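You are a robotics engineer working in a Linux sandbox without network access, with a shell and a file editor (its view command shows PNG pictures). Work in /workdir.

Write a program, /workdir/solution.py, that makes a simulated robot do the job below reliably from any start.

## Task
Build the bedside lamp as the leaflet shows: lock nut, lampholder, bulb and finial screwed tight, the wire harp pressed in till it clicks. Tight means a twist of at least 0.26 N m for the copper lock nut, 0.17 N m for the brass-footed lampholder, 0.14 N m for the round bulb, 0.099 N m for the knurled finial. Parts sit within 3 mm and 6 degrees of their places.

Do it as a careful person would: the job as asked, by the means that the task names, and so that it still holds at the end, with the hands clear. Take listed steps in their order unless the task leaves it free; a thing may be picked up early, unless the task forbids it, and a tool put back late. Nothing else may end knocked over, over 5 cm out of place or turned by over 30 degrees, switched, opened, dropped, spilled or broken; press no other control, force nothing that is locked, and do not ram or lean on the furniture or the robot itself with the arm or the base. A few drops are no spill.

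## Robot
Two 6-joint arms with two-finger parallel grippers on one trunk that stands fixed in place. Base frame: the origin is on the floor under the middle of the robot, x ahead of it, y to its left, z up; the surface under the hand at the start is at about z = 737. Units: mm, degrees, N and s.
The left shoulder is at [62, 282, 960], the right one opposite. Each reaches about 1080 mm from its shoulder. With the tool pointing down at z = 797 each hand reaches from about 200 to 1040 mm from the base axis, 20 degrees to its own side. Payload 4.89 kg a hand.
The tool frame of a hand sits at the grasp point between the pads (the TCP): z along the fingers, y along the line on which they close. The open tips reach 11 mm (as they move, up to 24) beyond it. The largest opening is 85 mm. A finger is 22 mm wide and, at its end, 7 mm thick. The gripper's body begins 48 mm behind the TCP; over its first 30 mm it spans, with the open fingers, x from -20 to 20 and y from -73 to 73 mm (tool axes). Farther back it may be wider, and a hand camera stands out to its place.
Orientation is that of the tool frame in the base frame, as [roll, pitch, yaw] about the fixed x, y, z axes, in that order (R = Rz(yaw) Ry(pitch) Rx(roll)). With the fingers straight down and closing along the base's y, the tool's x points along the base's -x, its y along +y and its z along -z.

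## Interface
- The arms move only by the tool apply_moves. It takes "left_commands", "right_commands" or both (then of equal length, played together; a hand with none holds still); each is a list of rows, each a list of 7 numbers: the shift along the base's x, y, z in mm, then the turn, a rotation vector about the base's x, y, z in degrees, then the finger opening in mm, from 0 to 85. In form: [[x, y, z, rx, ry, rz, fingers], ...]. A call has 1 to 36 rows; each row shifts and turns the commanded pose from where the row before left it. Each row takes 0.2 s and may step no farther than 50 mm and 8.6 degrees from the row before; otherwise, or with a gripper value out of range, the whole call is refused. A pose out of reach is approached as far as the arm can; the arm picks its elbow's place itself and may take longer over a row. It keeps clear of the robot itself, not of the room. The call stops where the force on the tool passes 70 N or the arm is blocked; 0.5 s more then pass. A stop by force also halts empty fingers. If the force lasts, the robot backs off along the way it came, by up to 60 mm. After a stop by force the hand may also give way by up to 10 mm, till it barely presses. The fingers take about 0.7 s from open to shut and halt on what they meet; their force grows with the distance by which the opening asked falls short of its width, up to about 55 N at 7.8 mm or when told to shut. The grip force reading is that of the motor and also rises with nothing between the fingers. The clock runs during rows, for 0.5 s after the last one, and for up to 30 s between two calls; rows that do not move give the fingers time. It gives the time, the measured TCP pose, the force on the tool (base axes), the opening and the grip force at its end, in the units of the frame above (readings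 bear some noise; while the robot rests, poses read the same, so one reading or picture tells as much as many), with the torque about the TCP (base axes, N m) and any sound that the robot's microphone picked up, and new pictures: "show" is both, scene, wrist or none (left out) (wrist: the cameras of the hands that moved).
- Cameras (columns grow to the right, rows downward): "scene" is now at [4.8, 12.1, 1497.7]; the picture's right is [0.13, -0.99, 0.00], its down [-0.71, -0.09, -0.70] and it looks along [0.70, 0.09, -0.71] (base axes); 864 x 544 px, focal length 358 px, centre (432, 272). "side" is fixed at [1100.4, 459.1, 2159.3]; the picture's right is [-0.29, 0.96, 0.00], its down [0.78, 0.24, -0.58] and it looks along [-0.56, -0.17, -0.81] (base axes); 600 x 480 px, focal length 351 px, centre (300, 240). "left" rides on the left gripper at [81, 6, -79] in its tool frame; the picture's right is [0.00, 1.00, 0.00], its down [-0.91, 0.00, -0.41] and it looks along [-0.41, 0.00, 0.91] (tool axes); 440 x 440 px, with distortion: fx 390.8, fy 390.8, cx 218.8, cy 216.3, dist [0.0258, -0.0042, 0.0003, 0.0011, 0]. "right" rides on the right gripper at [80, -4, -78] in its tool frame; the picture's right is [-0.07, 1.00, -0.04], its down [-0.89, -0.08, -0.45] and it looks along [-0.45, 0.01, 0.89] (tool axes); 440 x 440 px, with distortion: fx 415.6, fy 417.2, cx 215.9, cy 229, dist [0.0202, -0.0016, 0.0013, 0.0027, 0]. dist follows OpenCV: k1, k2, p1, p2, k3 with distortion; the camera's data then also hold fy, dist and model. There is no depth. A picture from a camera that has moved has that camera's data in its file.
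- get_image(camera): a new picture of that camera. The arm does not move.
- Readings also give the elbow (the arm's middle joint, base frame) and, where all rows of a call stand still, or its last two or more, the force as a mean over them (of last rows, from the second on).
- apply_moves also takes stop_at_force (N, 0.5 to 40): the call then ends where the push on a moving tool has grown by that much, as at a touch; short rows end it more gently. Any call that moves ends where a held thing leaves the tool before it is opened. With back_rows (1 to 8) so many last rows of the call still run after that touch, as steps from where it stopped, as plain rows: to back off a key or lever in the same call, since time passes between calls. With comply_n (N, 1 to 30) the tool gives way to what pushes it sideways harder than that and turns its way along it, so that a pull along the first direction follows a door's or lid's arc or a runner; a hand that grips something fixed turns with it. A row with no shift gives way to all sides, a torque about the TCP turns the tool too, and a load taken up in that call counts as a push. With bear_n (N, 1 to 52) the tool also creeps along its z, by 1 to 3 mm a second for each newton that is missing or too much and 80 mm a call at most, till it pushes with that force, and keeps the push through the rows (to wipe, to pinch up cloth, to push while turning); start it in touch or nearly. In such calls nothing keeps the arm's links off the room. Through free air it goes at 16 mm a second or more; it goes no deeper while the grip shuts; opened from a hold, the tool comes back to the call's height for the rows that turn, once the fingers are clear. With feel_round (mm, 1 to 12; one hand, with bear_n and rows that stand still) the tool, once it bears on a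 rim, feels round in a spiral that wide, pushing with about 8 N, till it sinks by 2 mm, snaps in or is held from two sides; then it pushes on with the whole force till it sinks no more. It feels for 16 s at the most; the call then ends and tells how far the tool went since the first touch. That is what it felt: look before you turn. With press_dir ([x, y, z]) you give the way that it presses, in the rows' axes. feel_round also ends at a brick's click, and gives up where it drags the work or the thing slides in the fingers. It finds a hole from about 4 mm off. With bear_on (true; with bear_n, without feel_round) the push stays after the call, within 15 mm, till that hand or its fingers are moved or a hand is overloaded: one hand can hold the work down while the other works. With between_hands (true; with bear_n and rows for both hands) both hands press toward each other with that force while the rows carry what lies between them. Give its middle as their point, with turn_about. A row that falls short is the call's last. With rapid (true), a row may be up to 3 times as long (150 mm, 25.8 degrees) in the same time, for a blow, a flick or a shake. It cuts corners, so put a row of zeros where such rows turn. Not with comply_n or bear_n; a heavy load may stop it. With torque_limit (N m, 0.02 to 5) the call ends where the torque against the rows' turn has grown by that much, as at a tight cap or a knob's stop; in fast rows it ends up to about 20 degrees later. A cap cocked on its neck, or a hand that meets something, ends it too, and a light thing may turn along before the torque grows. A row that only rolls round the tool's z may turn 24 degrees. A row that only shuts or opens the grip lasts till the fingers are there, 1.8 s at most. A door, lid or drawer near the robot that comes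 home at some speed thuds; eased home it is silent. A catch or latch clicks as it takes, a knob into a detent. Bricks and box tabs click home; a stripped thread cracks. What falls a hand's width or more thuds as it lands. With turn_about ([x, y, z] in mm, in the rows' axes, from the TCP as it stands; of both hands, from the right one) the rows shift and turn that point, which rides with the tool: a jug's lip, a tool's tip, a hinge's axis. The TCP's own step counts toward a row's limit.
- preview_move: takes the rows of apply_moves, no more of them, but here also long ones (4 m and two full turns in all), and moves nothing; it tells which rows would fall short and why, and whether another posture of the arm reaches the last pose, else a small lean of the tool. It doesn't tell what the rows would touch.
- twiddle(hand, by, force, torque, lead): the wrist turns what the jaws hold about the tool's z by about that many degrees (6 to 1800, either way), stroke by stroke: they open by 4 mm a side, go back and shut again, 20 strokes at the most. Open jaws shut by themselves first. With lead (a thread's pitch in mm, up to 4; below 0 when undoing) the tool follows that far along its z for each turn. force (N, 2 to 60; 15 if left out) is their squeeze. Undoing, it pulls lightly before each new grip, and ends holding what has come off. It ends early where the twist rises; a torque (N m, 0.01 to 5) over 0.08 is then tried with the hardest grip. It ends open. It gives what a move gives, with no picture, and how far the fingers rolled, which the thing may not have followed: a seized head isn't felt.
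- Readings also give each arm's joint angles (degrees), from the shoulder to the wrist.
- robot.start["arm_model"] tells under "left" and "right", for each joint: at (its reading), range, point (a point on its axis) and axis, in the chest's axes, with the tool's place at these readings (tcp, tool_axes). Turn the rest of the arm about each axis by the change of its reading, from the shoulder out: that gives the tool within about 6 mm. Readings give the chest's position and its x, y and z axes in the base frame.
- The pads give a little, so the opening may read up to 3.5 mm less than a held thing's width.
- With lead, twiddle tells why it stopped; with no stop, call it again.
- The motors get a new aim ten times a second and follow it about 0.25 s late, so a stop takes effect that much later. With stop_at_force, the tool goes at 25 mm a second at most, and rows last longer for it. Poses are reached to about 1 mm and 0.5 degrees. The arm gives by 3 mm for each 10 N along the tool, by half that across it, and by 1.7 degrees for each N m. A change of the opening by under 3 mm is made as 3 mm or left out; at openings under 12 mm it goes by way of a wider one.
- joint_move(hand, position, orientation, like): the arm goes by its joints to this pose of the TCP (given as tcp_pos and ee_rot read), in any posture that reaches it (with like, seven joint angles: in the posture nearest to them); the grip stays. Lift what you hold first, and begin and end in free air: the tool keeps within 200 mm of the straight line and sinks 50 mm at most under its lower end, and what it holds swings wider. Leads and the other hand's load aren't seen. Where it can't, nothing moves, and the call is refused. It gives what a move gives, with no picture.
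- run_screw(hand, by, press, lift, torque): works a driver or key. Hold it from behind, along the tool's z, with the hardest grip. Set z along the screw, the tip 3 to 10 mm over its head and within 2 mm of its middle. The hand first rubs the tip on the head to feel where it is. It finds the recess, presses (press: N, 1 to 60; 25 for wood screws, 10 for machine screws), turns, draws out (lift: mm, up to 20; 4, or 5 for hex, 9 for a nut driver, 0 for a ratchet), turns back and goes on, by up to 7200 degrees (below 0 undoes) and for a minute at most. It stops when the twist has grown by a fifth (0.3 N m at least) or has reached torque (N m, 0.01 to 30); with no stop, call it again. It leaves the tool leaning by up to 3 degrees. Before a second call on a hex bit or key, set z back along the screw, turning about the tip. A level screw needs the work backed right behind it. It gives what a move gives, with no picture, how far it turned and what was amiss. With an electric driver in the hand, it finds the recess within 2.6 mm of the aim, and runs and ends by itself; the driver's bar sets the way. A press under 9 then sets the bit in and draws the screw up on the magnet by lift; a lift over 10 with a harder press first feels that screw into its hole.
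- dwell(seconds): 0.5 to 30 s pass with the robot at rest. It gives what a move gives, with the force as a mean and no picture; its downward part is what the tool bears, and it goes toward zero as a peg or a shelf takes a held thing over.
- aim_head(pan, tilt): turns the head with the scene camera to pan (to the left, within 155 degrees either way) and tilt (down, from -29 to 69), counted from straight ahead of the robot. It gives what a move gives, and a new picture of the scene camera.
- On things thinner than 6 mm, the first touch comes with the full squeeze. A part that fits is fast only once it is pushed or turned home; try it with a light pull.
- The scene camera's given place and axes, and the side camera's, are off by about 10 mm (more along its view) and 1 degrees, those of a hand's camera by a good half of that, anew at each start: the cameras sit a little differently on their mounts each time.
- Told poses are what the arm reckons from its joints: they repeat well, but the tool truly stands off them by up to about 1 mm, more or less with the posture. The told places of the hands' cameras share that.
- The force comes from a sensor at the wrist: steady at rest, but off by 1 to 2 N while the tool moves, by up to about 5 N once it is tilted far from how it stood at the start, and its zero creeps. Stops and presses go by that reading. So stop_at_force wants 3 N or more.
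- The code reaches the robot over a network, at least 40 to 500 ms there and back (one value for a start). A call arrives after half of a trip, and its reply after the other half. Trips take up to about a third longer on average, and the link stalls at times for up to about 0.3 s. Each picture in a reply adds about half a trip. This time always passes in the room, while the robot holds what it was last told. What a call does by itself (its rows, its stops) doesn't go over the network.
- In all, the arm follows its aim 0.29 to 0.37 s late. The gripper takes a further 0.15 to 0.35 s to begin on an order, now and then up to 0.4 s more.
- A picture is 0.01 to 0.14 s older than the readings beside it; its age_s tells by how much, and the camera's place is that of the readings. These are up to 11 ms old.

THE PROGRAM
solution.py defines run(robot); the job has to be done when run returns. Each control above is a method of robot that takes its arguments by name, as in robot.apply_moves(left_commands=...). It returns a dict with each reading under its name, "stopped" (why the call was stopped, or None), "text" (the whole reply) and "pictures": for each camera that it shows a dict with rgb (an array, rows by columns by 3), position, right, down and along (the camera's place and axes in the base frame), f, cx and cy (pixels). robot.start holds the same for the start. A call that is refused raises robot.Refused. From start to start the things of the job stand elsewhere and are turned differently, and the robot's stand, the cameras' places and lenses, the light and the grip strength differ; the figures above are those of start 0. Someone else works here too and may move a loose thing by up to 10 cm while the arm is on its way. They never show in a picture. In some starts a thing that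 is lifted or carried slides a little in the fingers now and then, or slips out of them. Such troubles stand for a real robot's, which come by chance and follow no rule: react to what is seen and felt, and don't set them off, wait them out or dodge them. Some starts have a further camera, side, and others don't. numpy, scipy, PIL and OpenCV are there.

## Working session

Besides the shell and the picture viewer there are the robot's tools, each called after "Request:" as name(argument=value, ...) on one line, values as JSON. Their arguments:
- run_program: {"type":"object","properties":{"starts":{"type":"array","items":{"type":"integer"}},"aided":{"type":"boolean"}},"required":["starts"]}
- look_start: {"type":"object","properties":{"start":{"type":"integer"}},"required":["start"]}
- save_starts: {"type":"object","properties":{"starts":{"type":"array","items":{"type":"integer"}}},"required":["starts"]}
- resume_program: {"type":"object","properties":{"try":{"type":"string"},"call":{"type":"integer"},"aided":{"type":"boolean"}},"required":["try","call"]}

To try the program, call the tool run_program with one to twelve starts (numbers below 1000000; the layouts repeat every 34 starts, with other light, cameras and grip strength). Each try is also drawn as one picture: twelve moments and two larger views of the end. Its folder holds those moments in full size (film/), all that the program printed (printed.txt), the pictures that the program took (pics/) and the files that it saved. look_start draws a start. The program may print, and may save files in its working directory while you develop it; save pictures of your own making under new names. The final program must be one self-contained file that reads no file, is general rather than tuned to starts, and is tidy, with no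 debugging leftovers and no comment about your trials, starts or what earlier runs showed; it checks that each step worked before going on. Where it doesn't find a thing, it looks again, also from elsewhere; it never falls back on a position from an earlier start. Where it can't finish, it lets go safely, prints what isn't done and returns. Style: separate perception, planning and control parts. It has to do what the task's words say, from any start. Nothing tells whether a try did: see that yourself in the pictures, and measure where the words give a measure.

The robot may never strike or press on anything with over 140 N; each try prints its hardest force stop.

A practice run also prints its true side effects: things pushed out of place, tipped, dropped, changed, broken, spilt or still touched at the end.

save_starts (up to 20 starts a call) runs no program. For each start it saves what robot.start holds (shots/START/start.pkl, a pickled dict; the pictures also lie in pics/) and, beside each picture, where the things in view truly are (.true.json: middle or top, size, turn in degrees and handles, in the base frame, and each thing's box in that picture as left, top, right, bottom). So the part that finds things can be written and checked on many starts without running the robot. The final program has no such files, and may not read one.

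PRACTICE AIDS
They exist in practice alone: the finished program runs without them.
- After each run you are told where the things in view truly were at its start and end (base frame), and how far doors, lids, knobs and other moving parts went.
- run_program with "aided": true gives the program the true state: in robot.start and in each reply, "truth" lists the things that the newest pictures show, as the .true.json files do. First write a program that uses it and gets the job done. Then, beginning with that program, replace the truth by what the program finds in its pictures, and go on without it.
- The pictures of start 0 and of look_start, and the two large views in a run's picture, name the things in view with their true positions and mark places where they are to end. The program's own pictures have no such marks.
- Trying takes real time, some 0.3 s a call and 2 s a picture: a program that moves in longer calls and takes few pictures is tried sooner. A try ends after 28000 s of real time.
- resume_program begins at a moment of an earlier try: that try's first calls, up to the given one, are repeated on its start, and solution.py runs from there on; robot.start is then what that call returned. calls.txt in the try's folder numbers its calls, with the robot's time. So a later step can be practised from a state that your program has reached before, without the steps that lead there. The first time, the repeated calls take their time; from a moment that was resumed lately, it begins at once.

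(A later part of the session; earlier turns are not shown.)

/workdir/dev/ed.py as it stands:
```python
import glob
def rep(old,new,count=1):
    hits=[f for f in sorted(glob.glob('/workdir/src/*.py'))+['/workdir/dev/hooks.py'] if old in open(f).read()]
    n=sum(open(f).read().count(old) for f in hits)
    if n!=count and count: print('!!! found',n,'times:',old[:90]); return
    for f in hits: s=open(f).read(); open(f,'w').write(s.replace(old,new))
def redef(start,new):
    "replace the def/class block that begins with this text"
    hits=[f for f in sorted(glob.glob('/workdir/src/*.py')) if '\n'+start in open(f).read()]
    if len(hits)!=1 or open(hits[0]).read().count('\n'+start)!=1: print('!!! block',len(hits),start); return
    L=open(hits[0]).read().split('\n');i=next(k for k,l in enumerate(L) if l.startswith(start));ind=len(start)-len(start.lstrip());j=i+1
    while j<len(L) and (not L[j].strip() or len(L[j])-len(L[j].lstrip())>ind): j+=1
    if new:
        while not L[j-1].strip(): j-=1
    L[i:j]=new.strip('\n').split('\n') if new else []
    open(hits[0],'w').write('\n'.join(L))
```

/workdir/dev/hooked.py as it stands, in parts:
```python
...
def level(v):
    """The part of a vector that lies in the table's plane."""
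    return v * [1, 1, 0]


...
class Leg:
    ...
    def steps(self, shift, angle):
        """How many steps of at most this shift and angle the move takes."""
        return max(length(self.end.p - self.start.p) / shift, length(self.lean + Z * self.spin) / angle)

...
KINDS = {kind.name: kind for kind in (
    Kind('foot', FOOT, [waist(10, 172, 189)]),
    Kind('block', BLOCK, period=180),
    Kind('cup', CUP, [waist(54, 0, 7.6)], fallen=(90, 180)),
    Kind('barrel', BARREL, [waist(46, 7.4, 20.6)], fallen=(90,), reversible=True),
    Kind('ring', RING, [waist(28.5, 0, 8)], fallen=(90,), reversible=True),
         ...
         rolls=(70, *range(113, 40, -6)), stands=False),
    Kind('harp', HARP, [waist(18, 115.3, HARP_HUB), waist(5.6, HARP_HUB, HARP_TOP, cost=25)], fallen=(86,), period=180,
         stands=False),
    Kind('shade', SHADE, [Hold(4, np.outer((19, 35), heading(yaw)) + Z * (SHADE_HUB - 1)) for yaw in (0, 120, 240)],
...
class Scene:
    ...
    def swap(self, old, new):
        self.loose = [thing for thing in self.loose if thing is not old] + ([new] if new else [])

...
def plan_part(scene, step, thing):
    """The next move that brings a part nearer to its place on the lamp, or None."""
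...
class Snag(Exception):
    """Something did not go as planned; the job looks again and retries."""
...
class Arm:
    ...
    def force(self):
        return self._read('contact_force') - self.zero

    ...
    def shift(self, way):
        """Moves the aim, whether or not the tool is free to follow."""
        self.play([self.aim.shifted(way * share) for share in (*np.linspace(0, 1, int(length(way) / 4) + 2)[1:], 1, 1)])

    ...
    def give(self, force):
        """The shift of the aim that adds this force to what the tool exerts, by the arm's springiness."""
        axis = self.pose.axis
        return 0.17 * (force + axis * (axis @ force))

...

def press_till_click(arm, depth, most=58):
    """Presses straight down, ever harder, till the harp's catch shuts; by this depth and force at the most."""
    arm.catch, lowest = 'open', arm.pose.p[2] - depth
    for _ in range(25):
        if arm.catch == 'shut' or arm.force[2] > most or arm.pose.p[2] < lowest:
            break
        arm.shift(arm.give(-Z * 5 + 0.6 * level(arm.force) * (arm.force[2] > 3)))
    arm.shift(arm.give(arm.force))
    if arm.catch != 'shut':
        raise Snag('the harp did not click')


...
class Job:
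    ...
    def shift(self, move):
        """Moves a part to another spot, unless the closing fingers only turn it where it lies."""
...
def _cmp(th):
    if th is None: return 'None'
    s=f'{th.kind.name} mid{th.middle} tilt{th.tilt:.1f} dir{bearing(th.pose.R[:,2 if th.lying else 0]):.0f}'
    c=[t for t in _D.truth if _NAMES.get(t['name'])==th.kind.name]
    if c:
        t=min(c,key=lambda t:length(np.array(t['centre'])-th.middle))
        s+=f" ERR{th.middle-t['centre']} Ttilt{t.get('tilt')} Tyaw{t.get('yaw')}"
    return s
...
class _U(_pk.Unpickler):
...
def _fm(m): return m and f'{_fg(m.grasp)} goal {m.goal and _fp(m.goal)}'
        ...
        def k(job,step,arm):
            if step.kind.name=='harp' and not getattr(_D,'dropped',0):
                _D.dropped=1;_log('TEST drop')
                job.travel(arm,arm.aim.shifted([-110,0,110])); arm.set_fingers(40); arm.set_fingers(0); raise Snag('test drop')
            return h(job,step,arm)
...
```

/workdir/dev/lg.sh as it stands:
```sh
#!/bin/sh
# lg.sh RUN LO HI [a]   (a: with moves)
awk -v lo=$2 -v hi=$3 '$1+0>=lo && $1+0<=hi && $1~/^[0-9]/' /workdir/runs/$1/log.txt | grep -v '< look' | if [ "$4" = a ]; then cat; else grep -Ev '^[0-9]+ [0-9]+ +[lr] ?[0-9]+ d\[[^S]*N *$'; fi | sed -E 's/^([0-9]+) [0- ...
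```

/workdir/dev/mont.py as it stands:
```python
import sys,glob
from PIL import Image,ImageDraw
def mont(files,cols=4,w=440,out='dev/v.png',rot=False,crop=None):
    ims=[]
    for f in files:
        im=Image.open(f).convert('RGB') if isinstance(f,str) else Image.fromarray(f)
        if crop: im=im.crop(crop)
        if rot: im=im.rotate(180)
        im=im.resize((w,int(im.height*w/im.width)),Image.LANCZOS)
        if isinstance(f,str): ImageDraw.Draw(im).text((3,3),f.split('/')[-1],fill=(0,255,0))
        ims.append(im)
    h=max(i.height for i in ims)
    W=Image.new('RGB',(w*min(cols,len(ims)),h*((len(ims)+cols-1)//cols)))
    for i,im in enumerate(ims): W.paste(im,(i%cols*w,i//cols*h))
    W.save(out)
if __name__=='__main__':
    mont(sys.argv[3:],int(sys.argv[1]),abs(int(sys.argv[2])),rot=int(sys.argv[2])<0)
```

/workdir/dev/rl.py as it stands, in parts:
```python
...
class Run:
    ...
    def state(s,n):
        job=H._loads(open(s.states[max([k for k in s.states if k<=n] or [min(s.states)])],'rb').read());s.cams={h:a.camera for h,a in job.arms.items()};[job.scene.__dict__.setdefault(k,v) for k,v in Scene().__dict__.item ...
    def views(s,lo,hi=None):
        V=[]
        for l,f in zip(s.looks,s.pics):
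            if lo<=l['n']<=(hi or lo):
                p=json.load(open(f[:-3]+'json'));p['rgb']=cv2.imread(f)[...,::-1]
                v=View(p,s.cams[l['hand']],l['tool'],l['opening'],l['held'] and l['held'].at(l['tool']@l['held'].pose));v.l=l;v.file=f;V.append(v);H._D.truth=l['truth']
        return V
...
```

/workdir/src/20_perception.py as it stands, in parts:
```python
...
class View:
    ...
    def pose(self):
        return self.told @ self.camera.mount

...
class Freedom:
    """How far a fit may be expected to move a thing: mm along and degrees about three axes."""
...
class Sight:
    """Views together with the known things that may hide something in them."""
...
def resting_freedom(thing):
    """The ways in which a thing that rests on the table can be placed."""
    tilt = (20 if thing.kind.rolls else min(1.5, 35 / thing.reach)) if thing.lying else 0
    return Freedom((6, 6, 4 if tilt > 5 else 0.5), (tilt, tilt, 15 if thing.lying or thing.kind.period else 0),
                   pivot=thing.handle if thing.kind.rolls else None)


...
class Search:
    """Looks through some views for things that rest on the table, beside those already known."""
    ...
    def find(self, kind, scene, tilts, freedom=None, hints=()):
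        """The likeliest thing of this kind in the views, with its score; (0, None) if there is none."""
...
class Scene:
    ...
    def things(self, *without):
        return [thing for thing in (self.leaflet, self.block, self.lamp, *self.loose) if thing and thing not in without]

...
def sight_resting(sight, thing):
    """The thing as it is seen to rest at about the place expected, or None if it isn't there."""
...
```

```bash
cd /workdir && grep -n "^def \|^class \|^    def " src/20_perception.py | awk -F'[:(]' '{printf "%s:%s; ", $1, $2}' | sed 's/  */ /g'; echo; sed -n '/^def resting_freedom/,/^def overlap/p' src/20_perception.py
```

```text
14:class Camera; 17: def __init__; 22:class View; 27: def __init__; 41: def pose; 45: def colour; 48: def from_tool; 54: def _slopes; 65: def tones; 73: def _beside_fingers; 80: def project; 90: def rays; 96: def on_level; 102: def shows; 107: def frames; 114:def sample; 120:class Cover; 123: def __init__; 133: def _cells; 136: def hides; 140:def in_sight; 149:def facing_edges; 157:def facing_skin; 165:class Outline; 168: def __init__; 174: def follow; 181: def on_sphere; 186: def slopes; 193: def support; 198: def weakest_support; 203: def gaps; 215: def pull; 222:def extent; 227:class Freedom; 236:class Sight; 239: def __init__; 242: def of; 255: def fit; 280: def evidence; 293: def hue; 298: def outlines; 302: def backing; 307: def detail; 311: def ribbing; 327: def track; 345: def either_way_up; 352: def score; 358:def robust_step; 367:def calibrate; 386: def crossing; 407:def hues; 412:def balance; 421:def agreement; 432:def resting_axes; 441:def evenly; 446:class Scanner; 452: def __init__; 467: def blank; 475: def tiles; 483: def guesses; 495: def match; 520:def resting_freedom; 527:def roll_evidence; 531:def best_roll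; 536: def merit; 539: def rolled; 552:class Search; 555: def __init__; 561: def claim; 566: def find; 589:def gather; 606:def harp_in; 615:def find_leaflet; 637:def adjust; 666:def overlap; 676:class Scene; 679: def __init__; 690: def things; 694: def bench; 698: def may_hold_parts; 708: def swap; 712: def trying; 718: def refine; 731: def on_lamp; 736: def lamp_with; 745:def sight_resting; 754:def comes_to_rest; 762:def find_on_lamp; 778:def sits_right; 784:def centre_on_lamp; 792:def locate_lamp; 797:def turn_to_saddle; 799: def turned; 802: def saddle_on; 805: def beside; 818:def locate_held; 824: def merit; 829: def refit; 
def resting_freedom(thing):
    """The ways in which a thing that rests on the table can be placed."""
    tilt = (20 if thing.kind.rolls else min(1.5, 35 / thing.reach)) if thing.lying else 0
    return Freedom((6, 6, 4 if tilt > 5 else 0.5), (tilt, tilt, 15 if thing.lying or thing.kind.period else 0),
                   pivot=thing.handle if thing.kind.rolls else None)


def roll_evidence(sight, thing):
    return sight.detail(thing) + (sight.ribbing(thing) if thing.kind.name == 'bulb' else 0)


def best_roll(sight, thing, table):
    """A sphere turned about its centre till its cap or bore lies where the pictures show one."""
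    views = sorted(sight.of(thing), key=lambda pair: -Outline(thing, *pair).weights.sum())[:6]
    sight = Sight([view for view, _ in views], sight.others)

    def merit(guess):
        return roll_evidence(sight, guess) + 0.1 * (abs(guess.tilt - thing.kind.rests[0]) < 3)

    def rolled(yaw, tilt):
        return thing.at(thing.pose.turned(swing(thing.pose.axis, turn(Z * yaw) @ turn(Y * tilt) @ Z), thing.handle))

    best = [(merit(thing), thing)]
    for tilt in thing.kind.rolls:
        guesses = [rolled(yaw, tilt) for yaw in np.arange(0, 360, 5 / max(np.sin(np.radians(tilt)), 0.01))]
        best = sorted(best + [(merit(guess), guess) for guess in guesses if guess.pose.p[2] > table - 3], key=first)[-3:]
        if best[-1][0] > 2:
            break
    return max((rolled(bearing(guess.pose.axis) + yaw, guess.tilt + tilt)
                for _, guess in best for yaw in (0, -2, 2) for tilt in (0, -3, 3)), key=merit)


class Search:
    """Looks through some views for things that rest on the table, beside those already known."""

    def __init__(self, views, known):
        self.sight = Sight(views)
        self.scanners = [Scanner(view) for view in views if view.pose.axis[2] < -0.7]
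        for thing in known:
            self.claim(thing)

    def claim(self, thing):
        self.sight.others.append(thing)
        for scanner in self.scanners:
            scanner.blank(thing)

    def find(self, kind, scene, tilts, freedom=None, hints=()):
        """The likeliest thing of this kind in the views, with its score; (0, None) if there is none."""
        guesses = [guess for scanner in self.scanners for guess in scanner.guesses(kind, scene, tilts)]
        taken = {*self.sight.others, *scene.loose, *(thing for thing in scene.mistaken if thing.kind is kind)}

        def free(thing):
            return not any(overlap(thing, other) for other in taken)

        guesses = [guess for guess in guesses if free(guess[1])]
        score, found = 0, None
        for rank, starts in enumerate([hints, *itertools.islice(gather(guesses, 20 if freedom else 7), 9)]):
            if rank > 3 and score > SURE:
                break
            for start in starts:
                thing = self.sight.fit(start, freedom or resting_freedom(start), (9, 5, 2.5, 1.5)[not freedom:])
                score, found = max((score, found), (self.sight.score(thing), thing), key=first)
        if score > LIKELY and kind.rolls and any(tilts):
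            found = best_roll(self.sight, found, scene.table)
        if score > LIKELY and 180 in tilts:
            found = self.sight.either_way_up(found, resting_freedom(found), margin=0)
        return score, found


def gather(guesses, within):
    """Groups of unlike guesses for one place, the place with the most votes first."""
    guesses = sorted(guesses, key=first, reverse=True)
    while guesses:
        votes = np.array([merit for merit, _ in guesses]) ** 2
        centres = np.array([thing.handle if thing.kind.rolls else thing.middle for _, thing in guesses])
        apart = cdist(centres, centres)
        gaps = apart[((apart < within) @ votes + votes).argmax()]
        starts = []
        for (_, thing), gap in zip(guesses, gaps):
            if gap < within and all(length(thing.pose.p - other.pose.p) > 2.5 or not np.allclose(thing.pose.R, other.pose.R)
                                    for other in starts):
                starts.append(thing)
        yield starts[:4]
        guesses = [guess for guess, gap in zip(guesses, gaps) if gap > within + 3]


def harp_in(block, sight):
    """The harp that stands in one end of the block, with its score."""
    fits = []
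    for yaw in (0, 180):
        pose = block.pose @ Pose(R=turn(Z * yaw)) @ Pose(np.array(HARP_IN_BLOCK) * block.scale)
        fits.append(sight.fit(Thing(KINDS['harp'], pose, block.scale), Freedom((2, 2, 1), (2, 2, 2), pivot=pose.p)))
    return max(((sight.score(thing), thing) for thing in fits), key=first)


def find_leaflet(spots, table):
    """The leaning sheet on which most of the spots lie, a little oversized, or None."""
    spots = spots[(spots[:, 2] > table + 15) & (spots[:, 2] < table + LEAFLET_LENGTH)]
    if len(spots) < 30:
        return None
    a, b, c = spots[np.random.default_rng(0).integers(len(spots), size=(3, 200))]
    normals = unit(np.cross(b - a, c - a))
    on = abs(spots @ normals.T - (a * normals).sum(1)) < 4 * (length(normals) > 0.5)
    spots = spots[on[:, on.sum(0).argmax()]]
    spots = spots[length(spots - np.median(spots, axis=0)) < LEAFLET_LENGTH]
    middle = spots.mean(0)
    normal = np.linalg.svd(spots - middle, full_matrices=False)[2][2]
    normal *= np.sign(normal[2])
    across = unit(np.cross(Z, normal))
    up = np.cross(normal, across)
    low, high = np.percentile((spots - middle) @ across, [1, 99])
    foot = middle + across * (low + high) / 2 + up * (table - middle[2]) / max(up[2], 0.3)
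    half = (high - low) / 2 + 30
    sheet = Shape(box((-half, 0, -3), (half, LEAFLET_LENGTH, 0), 'white'))
    return Thing(Kind('leaflet', sheet), Pose(foot, np.c_[across, up, normal]), 1.0)


def adjust(camera, views, things, known):
    """Fits the camera's mount together with the places of upright things, the table's height and
    the kit's scale; returns the last two."""
    things = list(things)
    sights = [Sight(views, [other for other in known if other is not thing]) for thing in things]
    spread = np.r_[[2] * 3, np.radians([0.3] * 3), 5, 0.03, [3] * (2 * len(things))]
    moved = np.zeros(len(spread))
    for reach in (3.5, 2.5, 1.5, 1.5):
        rows = []
        for i, (thing, sight) in enumerate(zip(things, sights)):
            for outline in sight.outlines(thing):
                eye, pull, (gaps, trust) = outline.view.pose, outline.pull(), outline.gaps(reach)
                own = np.zeros((len(pull), len(things), 2))
                own[:, i] = pull[:, :2]
                rows.append(np.c_[-pull @ eye.R, np.cross(pull, outline.points - eye.p) @ eye.R, pull[:, 2],
                                  ((outline.points - thing.pose.p) * pull).sum(1), own.reshape(len(pull), -1),
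                                  gaps, trust * outline.weights / np.sqrt(outline.weights.sum() + 100)])
        if not rows:
            break
        rows = np.vstack(rows)
        step = robust_step(rows[:, :-2] * spread, rows[:, -2], rows[:, -1], reach / 2.5, moved)
        moved += step
        step = step * spread
        camera.mount = camera.mount @ Pose(step[:3], turn(np.degrees(step[3:6])))
        things = [Thing(thing.kind, thing.pose.shifted(np.r_[shift, step[6]]), thing.scale * (1 + step[7]))
                  for thing, shift in zip(things, step[8:].reshape(-1, 2))]
    return things[0].pose.p[2], things[0].scale


def overlap(a, b):
```

```bash
cd /workdir && sed -n '/^def sight_resting/,$p' src/20_perception.py; sed -n 260,310p src/10_models.py
```

```text
def sight_resting(sight, thing):
    """The thing as it is seen to rest at about the place expected, or None if it isn't there."""
    freedom = resting_freedom(thing)
    turns = np.minimum(freedom.turn, (1.5, 1.5, 10))
    backing, seen = sight.track(thing, replace(freedom, shift=(6, 6, 0.5), turn=turns))
    rolled_on = thing.rolled and length(seen.handle - thing.handle) > 3
    return sight.either_way_up(seen, freedom) if backing > BACKED and not rolled_on else None


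def comes_to_rest(thing, table):
    """How a part that is let go on the table ends: one that leans a little rocks upright on its lowest point."""
    if thing.tilt > 35:
        return thing.resting(np.r_[thing.middle[:2], table])
    pose = thing.pose.turned(swing(thing.pose.axis, Z), thing.points[thing.points[:, 2].argmin()])
    return thing.at(Pose(np.r_[pose.p[:2], table], pose.R))


def find_on_lamp(sight, scene, step, felt):
    """The step's part at the height on the lamp that the views bear out best; None if it is neither felt nor seen."""
    kind = step.kind
    heights = np.arange(step.seat, step.entry + 2, 2.0)
    yaws = {'harp': (0,), 'shade': (30, 90), 'saddle': range(0, 180, 5)}.get(kind.name, (0,))
    guesses = [scene.on_lamp(kind, height, yaw) for height in heights for yaw in yaws]
    part = max(guesses, key=lambda guess: sight.backing(guess) * (0.3 + sight.hue(guess)))
    sway = 3 if kind.name in ('harp', 'shade') else 0.5
    turns = (sway, sway, 8 if kind.period else 0)
    freedom = Freedom((0.7, 0.7, 2), turns, pivot=part.place(Z * part.shape.height))
    part = sight.fit(part, freedom)
    if not felt:
        part = sight.either_way_up(part, freedom, margin=0.03 * sits_right(scene, step, part))
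    return part if sight.backing(part) > (BACKED / 2 if felt else WELL_BACKED) else None


def sits_right(scene, step, part, home=False):
    """Whether the part is down where it should be once it is set on, or screwed home."""
    place = scene.on_lamp(step.kind, step.seat if home else step.landing)
    return part is not None and part.tilt < 7 and part.pose.p[2] < place.pose.p[2] + 3


def centre_on_lamp(sight, scene, part):
    """The part on the lamp, placed by fitting both together; the lamp's place is updated too."""
    both = scene.lamp_with(part.kind, (part.pose.p[2] - scene.lamp.pose.p[2]) / scene.scale, part.pose.R)
    scene.lamp = scene.lamp.at(locate_lamp(sight, both)[1].pose)
    part = part.at(Pose(np.r_[scene.lamp.pose.p[:2], part.pose.p[2]]))
    return sight.fit(part, Freedom((0.5, 0.5, 1)))


def locate_lamp(sight, lamp):
    """The lamp fitted to the views, with its backing. It keeps its heading, which most views don't show."""
    return sight.track(lamp, Freedom((4, 4, 0.7)), good=0.3, tries=6)


def turn_to_saddle(sight, lamp):
    """The lamp turned to the heading that its saddle shows, or None if no heading stands out."""
    def turned(yaw):
        return lamp.at(lamp.pose @ Pose(R=turn(Z * yaw)))

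    def saddle_on(whole):
        return Thing(KINDS['saddle'], Pose(whole.place(Z * SADDLE_SEAT), whole.pose.R), whole.scale)

    def beside(whole):
        return Sight(sight.views, [*sight.others, whole])

    yaws = np.arange(-90, 90, 3)
    backings = np.array([beside(whole).backing(saddle_on(whole), 300) for whole in map(turned, yaws)])
    yaw = yaws[backings.argmax()]
    saddle = beside(turned(yaw)).fit(saddle_on(turned(yaw)), Freedom((0.7, 0.7, 1), (0, 0, 3)))
    rival = backings[abs(wrap(yaws - yaw, 180)) > 15].max()
    if beside(turned(yaw)).backing(saddle, 300) < max(BACKED, rival + 0.1):
        return None
    return turned(bearing(lamp.pose.R.T @ saddle.pose.R[:, 0]))


def locate_held(views, held):
    """The pose in the hand of what it holds, with its backing.

    It may have slid between the pads or swivelled, but the less it has moved, the likelier a fit is.
    One camera tells little of the distance, so a small change of that is discounted.
    """
    def merit(fit):
        slide, swivel = fit.handle - held.handle, turn_vector(fit.pose.R @ held.pose.R.T)
        nearer = np.clip(-slide @ ray - 1, 0, 1.2 if held.kind.rolls else np.inf)
        return sight.backing(fit, expected) - 0.006 * (length(slide) + length(swivel) + 8 * nearer)

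    def refit(pose):
        start = held.at(pose)
        return sight.fit(start, replace(freedom, turn=(sway, 2, sway), pivot=start.handle), (8, 4, 2.5, 1.5))

    sight = Sight(view.from_tool() for view in views)
    expected = extent(sight.outlines(held))
    if expected < 160 * len(views):
        return 0, held
    ray = unit((held.handle - sight.views[0].pose.p) * [1, 0, 1])
    sway = 5 if held.kind.rolls or held.kind.period else 0.7
    freedom = Freedom((3, 1, 2), (sway, 7, sway), 0.005, np.c_[np.cross(Y, ray), Y, ray], held.handle)
    slides = [turn(Y * angle) @ ray * way for way in (4, 8) for angle in range(0, 360, 30)]
    found = max(sight.track(held, freedom)[1], *map(refit, [held.pose, *map(held.pose.shifted, slides)]), key=merit)
    if held.kind.name == 'harp':
        swivels = [turn([0, nod, 0]) @ turn(found.pose.axis * yaw) for nod in (-4, 0, 4) for yaw in range(-15, 16, 5)]
        found = max(found, *(refit(found.pose.turned(swivel, found.handle)) for swivel in swivels), key=merit)
    doubt = np.clip(0.7 * (found.handle - held.handle) @ ray, -1.5, 1)
    return sight.backing(found), found.at(found.pose.shifted(-doubt * ray))
    @property
    def tilt(self):
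        return angle_between(self.pose.axis, Z)

    @property
    def lying(self):
        return abs(self.pose.axis[2]) < 0.95

    @property
    def inverted(self):
        return self.tilt > 135

    @property
    def rolled(self):
        """Whether it is a sphere with its cap or bore to the side, so that little shows how it is turned."""
        return bool(self.kind.rolls) and self.lying

    def at(self, pose):
        return Thing(self.kind, pose, self.scale)

    def resting(self, spot):
        """The thing with its middle over the spot and its lowest point at the spot's height."""
        low = self.place(self.shape.edges[:, :3])[:, 2].min()
        return self.at(self.pose.shifted(spot - np.r_[self.middle[:2], low]))

    def flipped(self):
        return self.at(self.pose.turned(turn(self.pose.R[:, 0] * 180), self.middle))


# ======================================================================================
# Models: the robot
# ======================================================================================

SIDES = {'left': 1, 'right': -1}
WIDE_OPEN = 85
PAD_HALF, PAD_LENGTH, PAD_THICK = 11, 37, 7
ARM_BASE = np.array([60.0, 420.0, 960.0])  # of the left arm; the right one is its mirror image
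UPPER_ARM, FOREARM, WRIST_SIDE, WRIST_LINK, HAND_LENGTH = 425, 392, 134, 100, 242
JOINT_RANGE = np.array([(-60, 80), (-40, 105), (14, 150), (20, 215), (22, 142), (-172, 172)])  # as far as used
HAND_SPHERES = np.array([(0, 0, -5, 45), (0, 0, -60, 72), (0, 0, -110, 62), (0, 0, -180, 52), (82, 0, -95, 34)])
HAND_CAMERA = np.array([80, 0, -77])
HAND_GAZE = np.array([-0.37, 0, 0.93])  # the middle of what the camera sees beside the fingers
FOREARM_RADIUS, WRIST_RADIUS = 63, 50


def fingertip(opening):
    """How far beyond the tool's centre point the fingers reach."""
    return -33 + np.sqrt(57 ** 2 - (opening / 2 - 6) ** 2)


def finger_boxes(opening):
```

```bash
cd /workdir && cat dev/rl.py | head -60; W=150 dev/lg.sh 029_start59 576 930 | grep "find\|sight_resting" | cut -c1-130 | head -40
```

```text
"""load a hooked run: R=Run('017_start40'); R.views(lo,hi), R.state(n)"""
import sys,glob,os,json,time,re
sys.path.insert(0,'/workdir/dev')
from mont import mont
_src=''.join(open(f).read() for f in sorted(glob.glob('/workdir/src/*.py')))+open('/workdir/dev/hooks.py').read()
open(f'/tmp/hk{os.getpid()}.py','w').write(_src);os.replace(f'/tmp/hk{os.getpid()}.py','/workdir/dev/hooked.py')
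from hooked import *
import hooked as H
cv2.setNumThreads(1)
np.set_printoptions(suppress=True,precision=2,linewidth=170)
class Run:
    def __init__(s,name):
        s.dir=glob.glob(f'/workdir/runs/{name}')[0];s.name=s.dir.split('/')[-1];s.looks=H._loads(open(s.dir+'/looks.pk','rb').read())
        s.pics=sorted((f for f in glob.glob(s.dir+'/pics/*.png') if '/000_' not in f),key=lambda f:int(f.split('/')[-1].split('_')[0]))
        s.states={int(re.search(r'state(\d+)',f).group(1)):f for f in glob.glob(s.dir+'/state*.pk')}
        s.cams={h:Camera() for h in SIDES}
    def state(s,n):
        job=H._loads(open(s.states[max([k for k in s.states if k<=n] or [min(s.states)])],'rb').read());s.cams={h:a.camera for h,a in job.arms.items()};[job.scene.__dict__.setdefault(k,v) for k,v in Scene().__dict__.items()];return job
    def views(s,lo,hi=None):
        V=[]
        for l,f in zip(s.looks,s.pics):
            if lo<=l['n']<=(hi or lo):
                p=json.load(open(f[:-3]+'json'));p['rgb']=cv2.imread(f)[...,::-1]
                v=View(p,s.cams[l['hand']],l['tool'],l['opening'],l['held'] and l['held'].at(l['tool']@l['held'].pose));v.l=l;v.file=f;V.append(v);H._D.truth=l['truth']
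        return V
def overlay(view,things,centre=None,N=400,covers=(),gain=1.5,half=None):
    th=things[0] if things else None;px,d=view.project((th.middle if centre is None else np.array(centre,float))[None]);half=(half or th.reach*1.15)*view.focal[0]/d[0];z=N/2/half
    M=np.array([[-z,0,N/2+z*px[0,0]],[0,-z,N/2+z*px[0,1]]])
    im=cv2.warpAffine(view.rgb,M,(N,N),flags=cv2.INTER_CUBIC);im=np.clip(255*(im/255.)**(1/gain),0,255).astype('u1')
    for t,c in zip(things,itertools.cycle([(255,0,255),(0,255,0),(0,128,255)])):
        for p in Outline(t,view,covers).pixels@M[:,:2].T+M[:,2]:
            u,v=int(round(p[0])),int(round(p[1]))
            if 0<u<N-1 and 0<v<N-1: im[v-1:v+1,u-1:u+1]=c
    return im
def truth(view,name): return [t for t in view.l['truth'] if H._NAMES.get(t['name'])==name]
576 < find_on_lamp 0.64 over seat -1.0 bulb mid[737.7 118.5 963.3] tilt0.1 dir30 ERR[-0.3 -1.5 -1.7] Ttilt0 Tyaw-51.0
587 < sight_resting harp mid[887.3 -72.4 807.9] tilt1.5 dir-90 ERR[0.3 0.6 1.9] Ttilt1 Tyaw-90.0
603 < find harp 0.64 harp mid[783.6 -77 745.6] tilt86.0 dir-2 ERR[1.6 0 1.6] Ttilt86 Tyaw-91.0
615 < sight_resting harp mid[783.9 -75.5 745.6] tilt86.1 dir-2 ERR[1.9 1.5 1.6] Ttilt86 Tyaw-91.0
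661 < sight_resting shade mid[883.7 329.6 784] tilt0.0 dir101 ERR[-0.3 -1.4 1] Ttilt0 Tyaw100.0
661 < sight_resting finial mid[859.9 -219.7 746.7] tilt99.4 dir28 ERR[0.9 0.3 0.7] Ttilt100 Tyaw118.0
668 < find harp 0.40 harp mid[838.1 -101.9 745.7] tilt86.0 dir138 ERR[1.1 3.1 -10.3] Ttilt100 Tyaw-132.0
668 < find harp 0.40 harp mid[838.1 -101.9 745.7] tilt86.0 dir138 ERR[1.1 3.1 -10.3] Ttilt100 Tyaw-132.0
674 < find harp 0.21 harp mid[838.8 -102 745.4] tilt86.1 dir139 ERR[1.8 3 -10.6] Ttilt100 Tyaw-132.0
674 < find harp 0.14 harp mid[1023.1 -70.7 745.8] tilt86.0 dir-83 ERR[186.1 34.3 -10.2] Ttilt100 Tyaw-132.0
674 < find harp 0.14 harp mid[1023.1 -70.7 745.8] tilt86.0 dir-83 ERR[186.1 34.3 -10.2] Ttilt100 Tyaw-132.0
711 < find harp 0.08 harp mid[943.9 -172.2 745.7] tilt86.0 dir-94 ERR[106.9 -67.2 -10.3] Ttilt100 Tyaw-132.0 (17.3s)
711 < find harp 0.08 harp mid[943.9 -172.2 745.7] tilt86.0 dir-94 ERR[106.9 -67.2 -10.3] Ttilt100 Tyaw-132.0 (17.3s)
716 < find harp 0.05 harp mid[649.7 -209.9 745.8] tilt86.0 dir179 ERR[-187.3 -104.9 -10.2] Ttilt100 Tyaw-132.0
716 < find harp 0.05 harp mid[649.7 -209.9 745.8] tilt86.0 dir179 ERR[-187.3 -104.9 -10.2] Ttilt100 Tyaw-132.0
720 < find harp 0.05 harp mid[824.5 -211.5 745.8] tilt86.0 dir4 ERR[-12.5 -106.5 -10.2] Ttilt100 Tyaw-132.0
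720 < find harp 0.05 harp mid[824.5 -211.5 745.8] tilt86.0 dir4 ERR[-12.5 -106.5 -10.2] Ttilt100 Tyaw-132.0
724 < find harp 0.00 None
724 < find harp 0.00 None
728 < find harp 0.04 harp mid[804.9 -177 745.9] tilt86.0 dir-24 ERR[-32.1 -72 -10.1] Ttilt100 Tyaw-132.0
728 < find harp 0.04 harp mid[804.9 -177 745.9] tilt86.0 dir-24 ERR[-32.1 -72 -10.1] Ttilt100 Tyaw-132.0
732 < find harp 0.07 harp mid[941.9 -166.9 745.8] tilt86.0 dir-98 ERR[104.9 -61.9 -10.2] Ttilt100 Tyaw-132.0
732 < find harp 0.07 harp mid[941.9 -166.9 745.8] tilt86.0 dir-98 ERR[104.9 -61.9 -10.2] Ttilt100 Tyaw-132.0
736 < find harp 0.00 None
736 < find harp 0.00 None
741 < find harp 0.00 None
741 < find harp 0.00 None
745 < find harp 0.04 harp mid[940.3 112 745.8] tilt86.0 dir95 ERR[103.3 217 -10.2] Ttilt100 Tyaw-132.0
745 < find harp 0.04 harp mid[940.3 112 745.8] tilt86.0 dir95 ERR[103.3 217 -10.2] Ttilt100 Tyaw-132.0
749 < find harp 0.00 None
749 < find harp 0.00 None
753 < find harp 0.03 harp mid[646 291.6 745.7] tilt85.9 dir86 ERR[-191 396.6 -10.3] Ttilt100 Tyaw-132.0
753 < find harp 0.03 harp mid[646 291.6 745.7] tilt85.9 dir86 ERR[-191 396.6 -10.3] Ttilt100 Tyaw-132.0
758 < find harp 0.01 harp mid[832.1 169.3 745.8] tilt86.0 dir-118 ERR[-4.9 274.3 -10.2] Ttilt100 Tyaw-132.0
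758 < find harp 0.01 harp mid[832.1 169.3 745.8] tilt86.0 dir-118 ERR[-4.9 274.3 -10.2] Ttilt100 Tyaw-132.0
762 < find harp 0.00 None
762 < find harp 0.00 None
766 < find harp 0.07 harp mid[623.4 397.1 745.8] tilt86.1 dir85 ERR[-213.6 502.1 -10.2] Ttilt100 Tyaw-132.0
766 < find harp 0.07 harp mid[623.4 397.1 745.8] tilt86.1 dir85 ERR[-213.6 502.1 -10.2] Ttilt100 Tyaw-132.0
770 < find harp 0.06 harp mid[876.4 475.2 745.8] tilt86.0 dir174 ERR[39.4 580.2 -10.2] Ttilt100 Tyaw-132.0
```

```bash
cd /workdir && cat > /tmp/e1.py <<'E'
import sys; sys.path.insert(0,'dev')
from ed import *
redef("def press_till_click(", '''def press_till_click(arm, depth, most=58):
    """Presses straight down, ever harder, till the harp's catch shuts; by this depth and force at the most."""
    arm.catch, lowest = 'open', arm.pose.p[2] - depth
    for _ in range(45):
        if arm.catch == 'shut' or arm.force[2] > most or arm.pose.p[2] < lowest:
            break
        arm.shift(arm.give(0.5 * level(arm.force) - Z * 5) if arm.force[2] > 3 else -Z * 1.4)
    arm.shift(arm.give(arm.force))
    if arm.catch != 'shut':
        raise Snag('the harp did not click')
''')
rep("fallen=(86,), period=180,\n         stands=False),","fallen=(86, 100, 72),\n         period=180, stands=False),")
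redef("def resting_freedom(", '''def resting_freedom(thing):
    """The ways in which a thing that rests on the table can be placed; a lying harp may be propped up by its legs."""
    if thing.lying and (thing.kind.rolls or thing.kind.name == 'harp'):
        rise, tilt = (4, 20) if thing.kind.rolls else (0.5, 5)
        return Freedom((6, 6, rise), (tilt, tilt, 15), pivot=thing.handle)
    tilt = min(1.5, 35 / thing.reach) * thing.lying
    return Freedom((6, 6, 0.5), (tilt, tilt, 15 if thing.lying or thing.kind.period else 0))
''')
E
python3 /tmp/e1.py; sed -n '/^class Freedom/,/def evidence/p' src/20_perception.py; sed -n '/^def resting_axes/,/def match/p' src/20_perception.py
cat > /tmp/t1.py <<'E'
from rl import *
R=Run('029_start59');job=R.state(661);sc=job.scene
print([l['n'] for l in R.looks if 655<l['n']<680])
for lo,hi in((662,668),(669,674)):
    V=R.views(lo,hi);t=time.time()
    s=Search(V,sc.things());k=KINDS['harp']
    sc.loose=[x for x in sc.loose if x.kind is not k]
    r=s.find(k,sc,k.rests+k.fallen);print(round(r[0],2),H._cmp(r[1]),r[1].pose.R[2,0],time.time()-t)
    seen=sight_resting(Sight(V[-1:],sc.things()),r[1]);print('  ',H._cmp(seen))
job=R.state(596);sc=job.scene
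V=R.views(597,603);s=Search(V,sc.things());r=s.find(k,sc,k.rests+k.fallen);print(round(r[0],2),H._cmp(r[1]))
V=R.views(615);print(H._cmp(sight_resting(Sight(V,sc.things()),r[1])))
E
dev/py /tmp/t1.py
```

```text
class Freedom:
    """How far a fit may be expected to move a thing: mm along and degrees about three axes."""
    shift: tuple
    turn: tuple = (0, 0, 0)
    scale: float = 0.0
    axes: np.ndarray = field(default_factory=lambda: np.eye(3))
    pivot: np.ndarray = None


class Sight:
    """Views together with the known things that may hide something in them."""

    def __init__(self, views, others=()):
        self.views, self.others, self._covers = list(views), list(others), {}

    def of(self, thing):
        """The views that may show the thing, each with the covers that may lie before it."""
        for view in self.views:
            if view.frames(thing):
                eye = view.pose.p
                ray = unit(thing.middle - eye)
                before = [other for other in self.others
                          if length(np.cross(other.middle - eye, ray)) < other.reach + thing.reach]
                for other in before:
                    if (view, other) not in self._covers:
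                        self._covers[view, other] = Cover(other, view)
                yield view, view.covers + [self._covers[view, other] for other in before]

    def fit(self, thing, freedom, reaches=(4, 2.5, 1.5)):
        """The thing moved so that its outline lies on the edges of the pictures."""
        spread = np.r_[freedom.shift, np.radians(freedom.turn), freedom.scale]
        pivot = thing.middle if freedom.pivot is None else freedom.pivot
        moved = np.zeros(7)
        for reach in reaches:
            outlines = self.outlines(thing)
            for _ in range(2 if outlines else 0):
                rows = []
                for outline in outlines:
                    outline.follow(thing)
                    gaps, trust = outline.gaps(reach)
                    pull = outline.pull()
                    levers = np.where(outline.on_sphere(thing)[:, None], thing.handle, outline.points) - pivot
                    rows.append(np.c_[pull @ freedom.axes, np.cross(levers, pull) @ freedom.axes,
                                      ((outline.points - thing.pose.p) * pull).sum(1), gaps, trust * outline.weights])
                rows = np.vstack(rows)
                step = robust_step(rows[:, :7] * spread, rows[:, 7], rows[:, 8] / 8, reach / 2.5, moved)
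                moved += step
                step = step * spread
                shift = freedom.axes @ step[:3]
                pose = thing.pose.turned(turn(freedom.axes @ np.degrees(step[3:6])), pivot).shifted(shift)
                thing, pivot = Thing(thing.kind, pose, thing.scale * (1 + step[6])), pivot + shift
        return thing

    def evidence(self, thing):
def resting_axes(kind, tilts):
    """The orientations to try for a kind that rests at these tilts."""
    for tilt in tilts:
        period = (kind.period or 1) if tilt in (0, 180) else 360
        step = np.clip(450 / kind.shape.reach, 6, 30) * (2 if kind.rolls else 1)
        for yaw in np.arange(0, period, step):
            yield turn(Z * yaw) @ turn(X * tilt)


def evenly(weights, count):
    """Indices of so many samples, spread by their weights."""
    return np.searchsorted(np.cumsum(weights), (np.arange(count) + 0.5) / count * weights.sum())


class Scanner:
    """Slides the look that a resting thing would have over one view, tile by tile, at half size."""

    TILE, PAD, DIRECTIONS = 44, 110, 12
    FULL = 127  # the value in its maps that stands for a perfect match

    def __init__(self, view):
        self.view = view
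        su, sv = view.slopes
        tensor = np.dstack([(su * su - sv * sv).sum(2), (2 * su * sv).sum(2), (su * su + sv * sv).sum(2) + 1])
        tensor = cv2.GaussianBlur(tensor, (0, 0), 1.0)[::2, ::2]
        clear = view.clear[::2, ::2]
        angles = np.arange(self.DIRECTIONS) * 2 * np.pi / self.DIRECTIONS
        maps = [np.maximum((tensor[..., 0] * np.cos(a) + tensor[..., 1] * np.sin(a)) / tensor[..., 2], -0.6)
                for a in angles]
        maps += [agreement(view.tones[::2, ::2], paint) for paint in range(len(MATERIALS))]
        padded = np.zeros((len(maps), *np.add(clear.shape, 2 * self.PAD)), np.int8)
        self.maps = padded[:, self.PAD:-self.PAD, self.PAD:-self.PAD]
        self.maps[:] = np.round(np.array(maps, 'f') * clear * self.FULL)
        self.windows = np.lib.stride_tricks.sliding_window_view(padded, (self.TILE,) * 2, (1, 2))

    def blank(self, thing):
        """Leaves out what a known thing accounts for."""
        pixels = self.view.project(thing.points)[0]
        u, v = (pixels[self.view.shows(pixels)] / 2).round().astype(int).T
        taken = np.zeros(self.maps.shape[1:], np.uint8)
        taken[v, u] = 1
        self.maps[:self.DIRECTIONS] *= cv2.erode(cv2.dilate(taken, np.ones((5, 5))), np.ones((3, 3))) == 0

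    def tiles(self, kind):
        """Corners of the tiles that hold both edges and the kind's main colour."""
        paint = np.bincount(kind.shape.spots[:, 6].astype(int)).argmax()
        busy = cv2.dilate(cv2.blur(self.maps[:self.DIRECTIONS].max(0) / self.FULL, (7, 7)), np.ones((5, 5)))
        hope = cv2.blur(self.maps[self.DIRECTIONS + paint] / self.FULL, (5, 5)) * busy
        return [np.array([u, v]) for v in range(0, hope.shape[0], self.TILE) for u in range(0, hope.shape[1], self.TILE)
                if hope[v:v + self.TILE, u:u + self.TILE].max() > 0.17]

    def guesses(self, kind, scene, tilts):
        """The best match, with its merit, in each tile that shows a wanted part of the table."""
        found = []
        things = [Thing(kind, Pose(R=R), scene.scale).resting(Z * scene.table) for R in resting_axes(kind, tilts)]
        height = things[0].place(kind.shape.spots[:, :3])[:, 2].mean()
        for corner in self.tiles(kind):
            spot = self.view.on_level(2 * corner + self.TILE, height)[0]
            if scene.may_hold_parts(spot, 70):
                matches = [self.match(thing.at(thing.pose.shifted(level(spot)))) for thing in things]
                found.append(max(matches, key=first))
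        return [(merit, thing) for merit, thing in found if merit > 0.02 and scene.may_hold_parts(thing.middle)]

    def match(self, thing):
[656, 658, 661, 664, 666, 668, 670, 672, 674, 676, 678]
0.5 harp mid[ 835.45 -104.37  757.8 ] tilt101.0 dir134 ERR[-1.55  0.63  1.8 ] Ttilt100 Tyaw-132.0 -0.1729507326907294 7.994402170181274
   harp mid[ 835.13 -104.51  757.86] tilt101.0 dir134 ERR[-1.87  0.49  1.86] Ttilt100 Tyaw-132.0
0.38 harp mid[ 837.54 -102.69  757.31] tilt100.5 dir137 ERR[0.54 2.31 1.31] Ttilt100 Tyaw-132.0 -0.12732524113170354 8.350711107254028
   harp mid[ 836.94 -101.67  757.82] tilt100.9 dir135 ERR[-0.06  3.33  1.82] Ttilt100 Tyaw-132.0
0.64 harp mid[783.55 -76.96 745.32] tilt85.5 dir-2 ERR[1.55 0.04 1.32] Ttilt86 Tyaw-91.0
harp mid[783.35 -76.66 742.88] tilt83.1 dir-1 ERR[ 1.35  0.34 -1.12] Ttilt86 Tyaw-91.0
```

```bash
cd /workdir && cat > /tmp/e1.py <<'E'
import sys; sys.path.insert(0,'dev')
from ed import *
redef("def resting_freedom(", '''def slight_tilt(thing):
    """The tilt that hardly moves the thing's ends."""
    return min(1.5, 35 / thing.reach)


def resting_freedom(thing):
    """The ways in which a thing that rests on the table can be placed; a lying harp may be propped up by its legs."""
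    if thing.lying and (thing.kind.rolls or thing.kind.name == 'harp'):
        rise, tilt = (4, 20) if thing.kind.rolls else (0.5, 5)
        return Freedom((6, 6, rise), (tilt, tilt, 15), pivot=thing.handle)
    tilt = slight_tilt(thing) * thing.lying
    return Freedom((6, 6, 0.5), (tilt, tilt, 15 if thing.lying or thing.kind.period else 0))
''')
rep("turns = np.minimum(freedom.turn, (1.5, 1.5, 10))","turns = np.minimum(freedom.turn, (slight_tilt(thing), slight_tilt(thing), 10))")
E
python3 /tmp/e1.py
cat >> /tmp/t1.py <<'E'
job=R.state(661);sc=job.scene;sc.loose=[x for x in sc.loose if x.kind is not k]
V=R.views(662,668);h=Search(V,sc.things()).find(k,sc,k.rests+k.fallen)[1];sc.swap(None,h)
print(H._fm(plan_part(sc,job.steps[0],h)))
E
dev/py /tmp/t1.py | tail -3; W=170 dev/lg.sh 029_start59 615 632 a | grep -v "track\|locate_held" | head -30
```

```text
0.64 harp mid[783.55 -76.96 745.32] tilt85.5 dir-2 ERR[1.55 0.04 1.32] Ttilt86 Tyaw-91.0
harp mid[784.52 -76.56 743.32] tilt84.5 dir-1 ERR[ 2.52  0.44 -0.68] Ttilt86 Tyaw-91.0
None
615 < sight_resting harp mid[783.9 -75.5 745.6] tilt86.1 dir-2 ERR[1.9 1.5 1.6] Ttilt86 Tyaw-91.0
616 r 2 d[0.2 0.9 0 0 0 -0.4] g16.2 -> [849.8 -77.4 812.2] F[-0.4 -0.8 -0.1] Tz0.04 w16.4 0.0N 
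617 r15 d[0 0 -45 0 0 0] g16.2 stop4 -> [850 -77.6 767.5] F[-0.2 -0.2 -0.4] Tz0.05 w16.4 0.0N 
618 r 1 d[0 0 0 0 0 0] g0.0 -> [850 -77.6 767.6] F[-0.4 -0.5 -0.3] Tz0.05 w5.3 68.7N 
619 r 7 d[0 0 45 0 0 0] g0.0 -> [849.6 -77.5 812.1] F[-0.2 -0.6 -1.1] Tz0.01 w5.3 69.4N 
619 > set_down 
620 r21 d[-136.4 -102.6 -14.5 0 0 0.4] g0.0 -> [843.8 -81.8 856.4] F[0.7 0.3 -0.4] Tz0.04 w0.0 58.7N STOP:row 7 (right held thing left the tool; the co
620 !!SNAG in set_down stopped in row 7 (right hand): the held thing left the tool; the commanded pose is now the measured one
620 > put_back 
621 r 3 d[0 0 0 0 0 0] g0.0 -> [843.8 -81.9 856.7] F[0.8 0.1 -0.2] Tz0.03 w0.0 58.2N 
622 r 1 d[0 0 0 0 0 0] g16.2 -> [843.8 -81.9 856.7] F[0.5 0.2 -0.3] Tz0.03 w16.1 0.0N 
622 > sweep 
623 r 1 d[0 0 0 0 0 0] g85.0 -> [843.8 -81.9 856.7] F[0.7 0.3 -0.2] Tz0.03 w85.2 0.0N 
624 r10 d[-178.8 116.8 193.2 -1.1 8.8 21.9] g85.0 -> [664.6 35.3 1049.3] F[0.2 -0.7 -1] Tz0.00 w85.2 0.1N 
626 r 7 d[25 -145 0 -0.1 1 -30] g85.0 -> [689.5 -109.9 1050] F[0.3 0.5 -0.2] Tz0.04 w85.2 0.1N 
628 r 7 d[0 -150 0 0 0 20] g85.0 -> [689.9 -260.1 1049.7] F[-0.1 0.6 -0.3] Tz0.04 w85.2 0.1N 
630 r 7 d[135 0 0 2.2 -9.8 5] g85.0 -> [824.9 -259.8 1049.6] F[-0.2 0 -0.5] Tz0.02 w85.2 0.0N 
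632 r 7 d[-15 150 0 0 0 -25] g85.0 -> [810 -109.6 1049.4] F[0.1 -0.6 -0.2] Tz0.03 w85.2 0.0N 
```

```bash
cd /workdir && grep -n "SNAG" runs/029_start72/log.txt | cut -c1-150; n=$(grep "SNAG" runs/029_start72/log.txt | head -1 | cut -d' ' -f1); W=190 dev/lg.sh 029_start72 $((n-8)) $((n+14)) a | grep -v "track\|locate_held" | head -40
```

```text
382:223 511 !!SNAG in take the fingers did not close on the saddle
390:225 527 !!SNAG in take the saddle is not where it was
215 l 1 d[0 0 0 0 0 0] g29.0 -> [747.3 165.1 908.3] F[-0.8 0.6 0.1] Tz0.02 w29.6 0.0N 
216 l 7 d[0 0 45 0 0 0] g29.0 -> [747.8 165.2 953.5] F[-1.1 0.2 0.2] Tz0.00 w29.6 0.1N 
217 < find_on_lamp 0.66 over seat -0.8 sleeve mid[747 166 889.2] tilt0.1 dir-0 ERR[0 1 -0.8] Ttilt0 Tyaw174.0
217 > build =========== saddle
217 < plan_part left saddle tool [661.2 30.6 769.1] ax[0 0 -57.3] yaw106.9 lean0 cost28 held[0 0 25.7] goal None (6.5s)
217 > take left saddle tool [661.2 30.6 769.1] ax[0 0 -57.3] yaw106.9 lean0 cost28 held[0 0 25.7]
218 l16 d[-86.1 -134.5 -139.2 -0.5 -0.5 -58.2] g29.0 -> [661.2 30.3 814.4] F[-0.7 0.1 0.5] Tz0.02 w29.6 0.0N 
219 < sight_resting saddle mid[661.8 30.8 751.2] tilt0.0 dir92 ERR[-0.2 0.8 0.2] Ttilt0 Tyaw-88.0
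220 l 2 d[0.6 0.2 0 0 0 0.1] g29.0 -> [662.2 30.4 814.3] F[-0.4 0.4 0.5] Tz0.01 w29.6 0.1N 
221 l15 d[0 0 -44.8 0 0 0] g29.0 stop4 -> [662.1 30.7 768.8] F[-0.5 -0.1 0.3] Tz0.01 w29.6 0.0N 
222 l 1 d[0 0 0 0 0 0] g0.0 -> [662 30.7 768.8] F[-0.6 0.2 0.2] Tz0.02 w0.0 34.5N 
223 l 1 d[0 0 0 0 0 0] g29.9 -> [662 30.7 768.8] F[-0.8 0.4 0.1] Tz0.01 w29.9 0.1N 
223 !!SNAG in take the fingers did not close on the saddle
223 > build =========== saddle
223 < plan_part left saddle tool [661.8 30.8 769.3] ax[0 0 -57.3] yaw-103.0 lean0 cost29 held[0 0 25.7] goal None (6.5s)
223 > take left saddle tool [661.8 30.8 769.3] ax[0 0 -57.3] yaw-103.0 lean0 cost29 held[0 0 25.7]
224 l27 d[0 0 45 0 0 150] g29.9 -> [661.9 30.7 814.3] F[-1 0 0.1] Tz0.01 w29.9 0.1N 
225 < sight_resting None
225 !!SNAG in take the saddle is not where it was
225 > sweep 
226 l16 d[-181.8 429.2 275.7 0 0 -77] g29.9 -> [480.2 460.4 1090.2] F[-1.4 0.5 0.5] Tz0.00 w29.9 0.0N 
227 r 1 d[0 0 0 0 0 0] g85.0 -> [479.9 -460 1090] F[-0.4 0.6 -0.1] Tz0.00 w85.3 0.2N 
228 r16 d[185 495 -36.5 -1.6 8.8 20] g85.0 -> [665 35 1053.3] F[-1.1 -0.4 0.4] Tz0.02 w85.3 0.0N 
230 r 7 d[25 -145 0 -0.1 1 -30] g85.0 -> [689.5 -110.4 1053.5] F[-0.8 -0.1 0] Tz0.03 w85.3 0.1N 
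232 r 7 d[0 -150 0 0.1 0 20] g85.0 -> [689.6 -260.4 1053.1] F[-0.8 -0.1 -0.4] Tz0.03 w85.3 0.0N 
234 r 7 d[135 0 0 2.1 -9.8 5] g85.0 -> [824.5 -260 1053.7] F[-0.9 0.2 0.2] Tz0.02 w85.3 0.1N 
236 r 7 d[-15 150 0 0 0 -25] g85.0 -> [809.8 -110.1 1053.7] F[-0.4 0 -0.1] Tz0.02 w85.3 0.1N 
```

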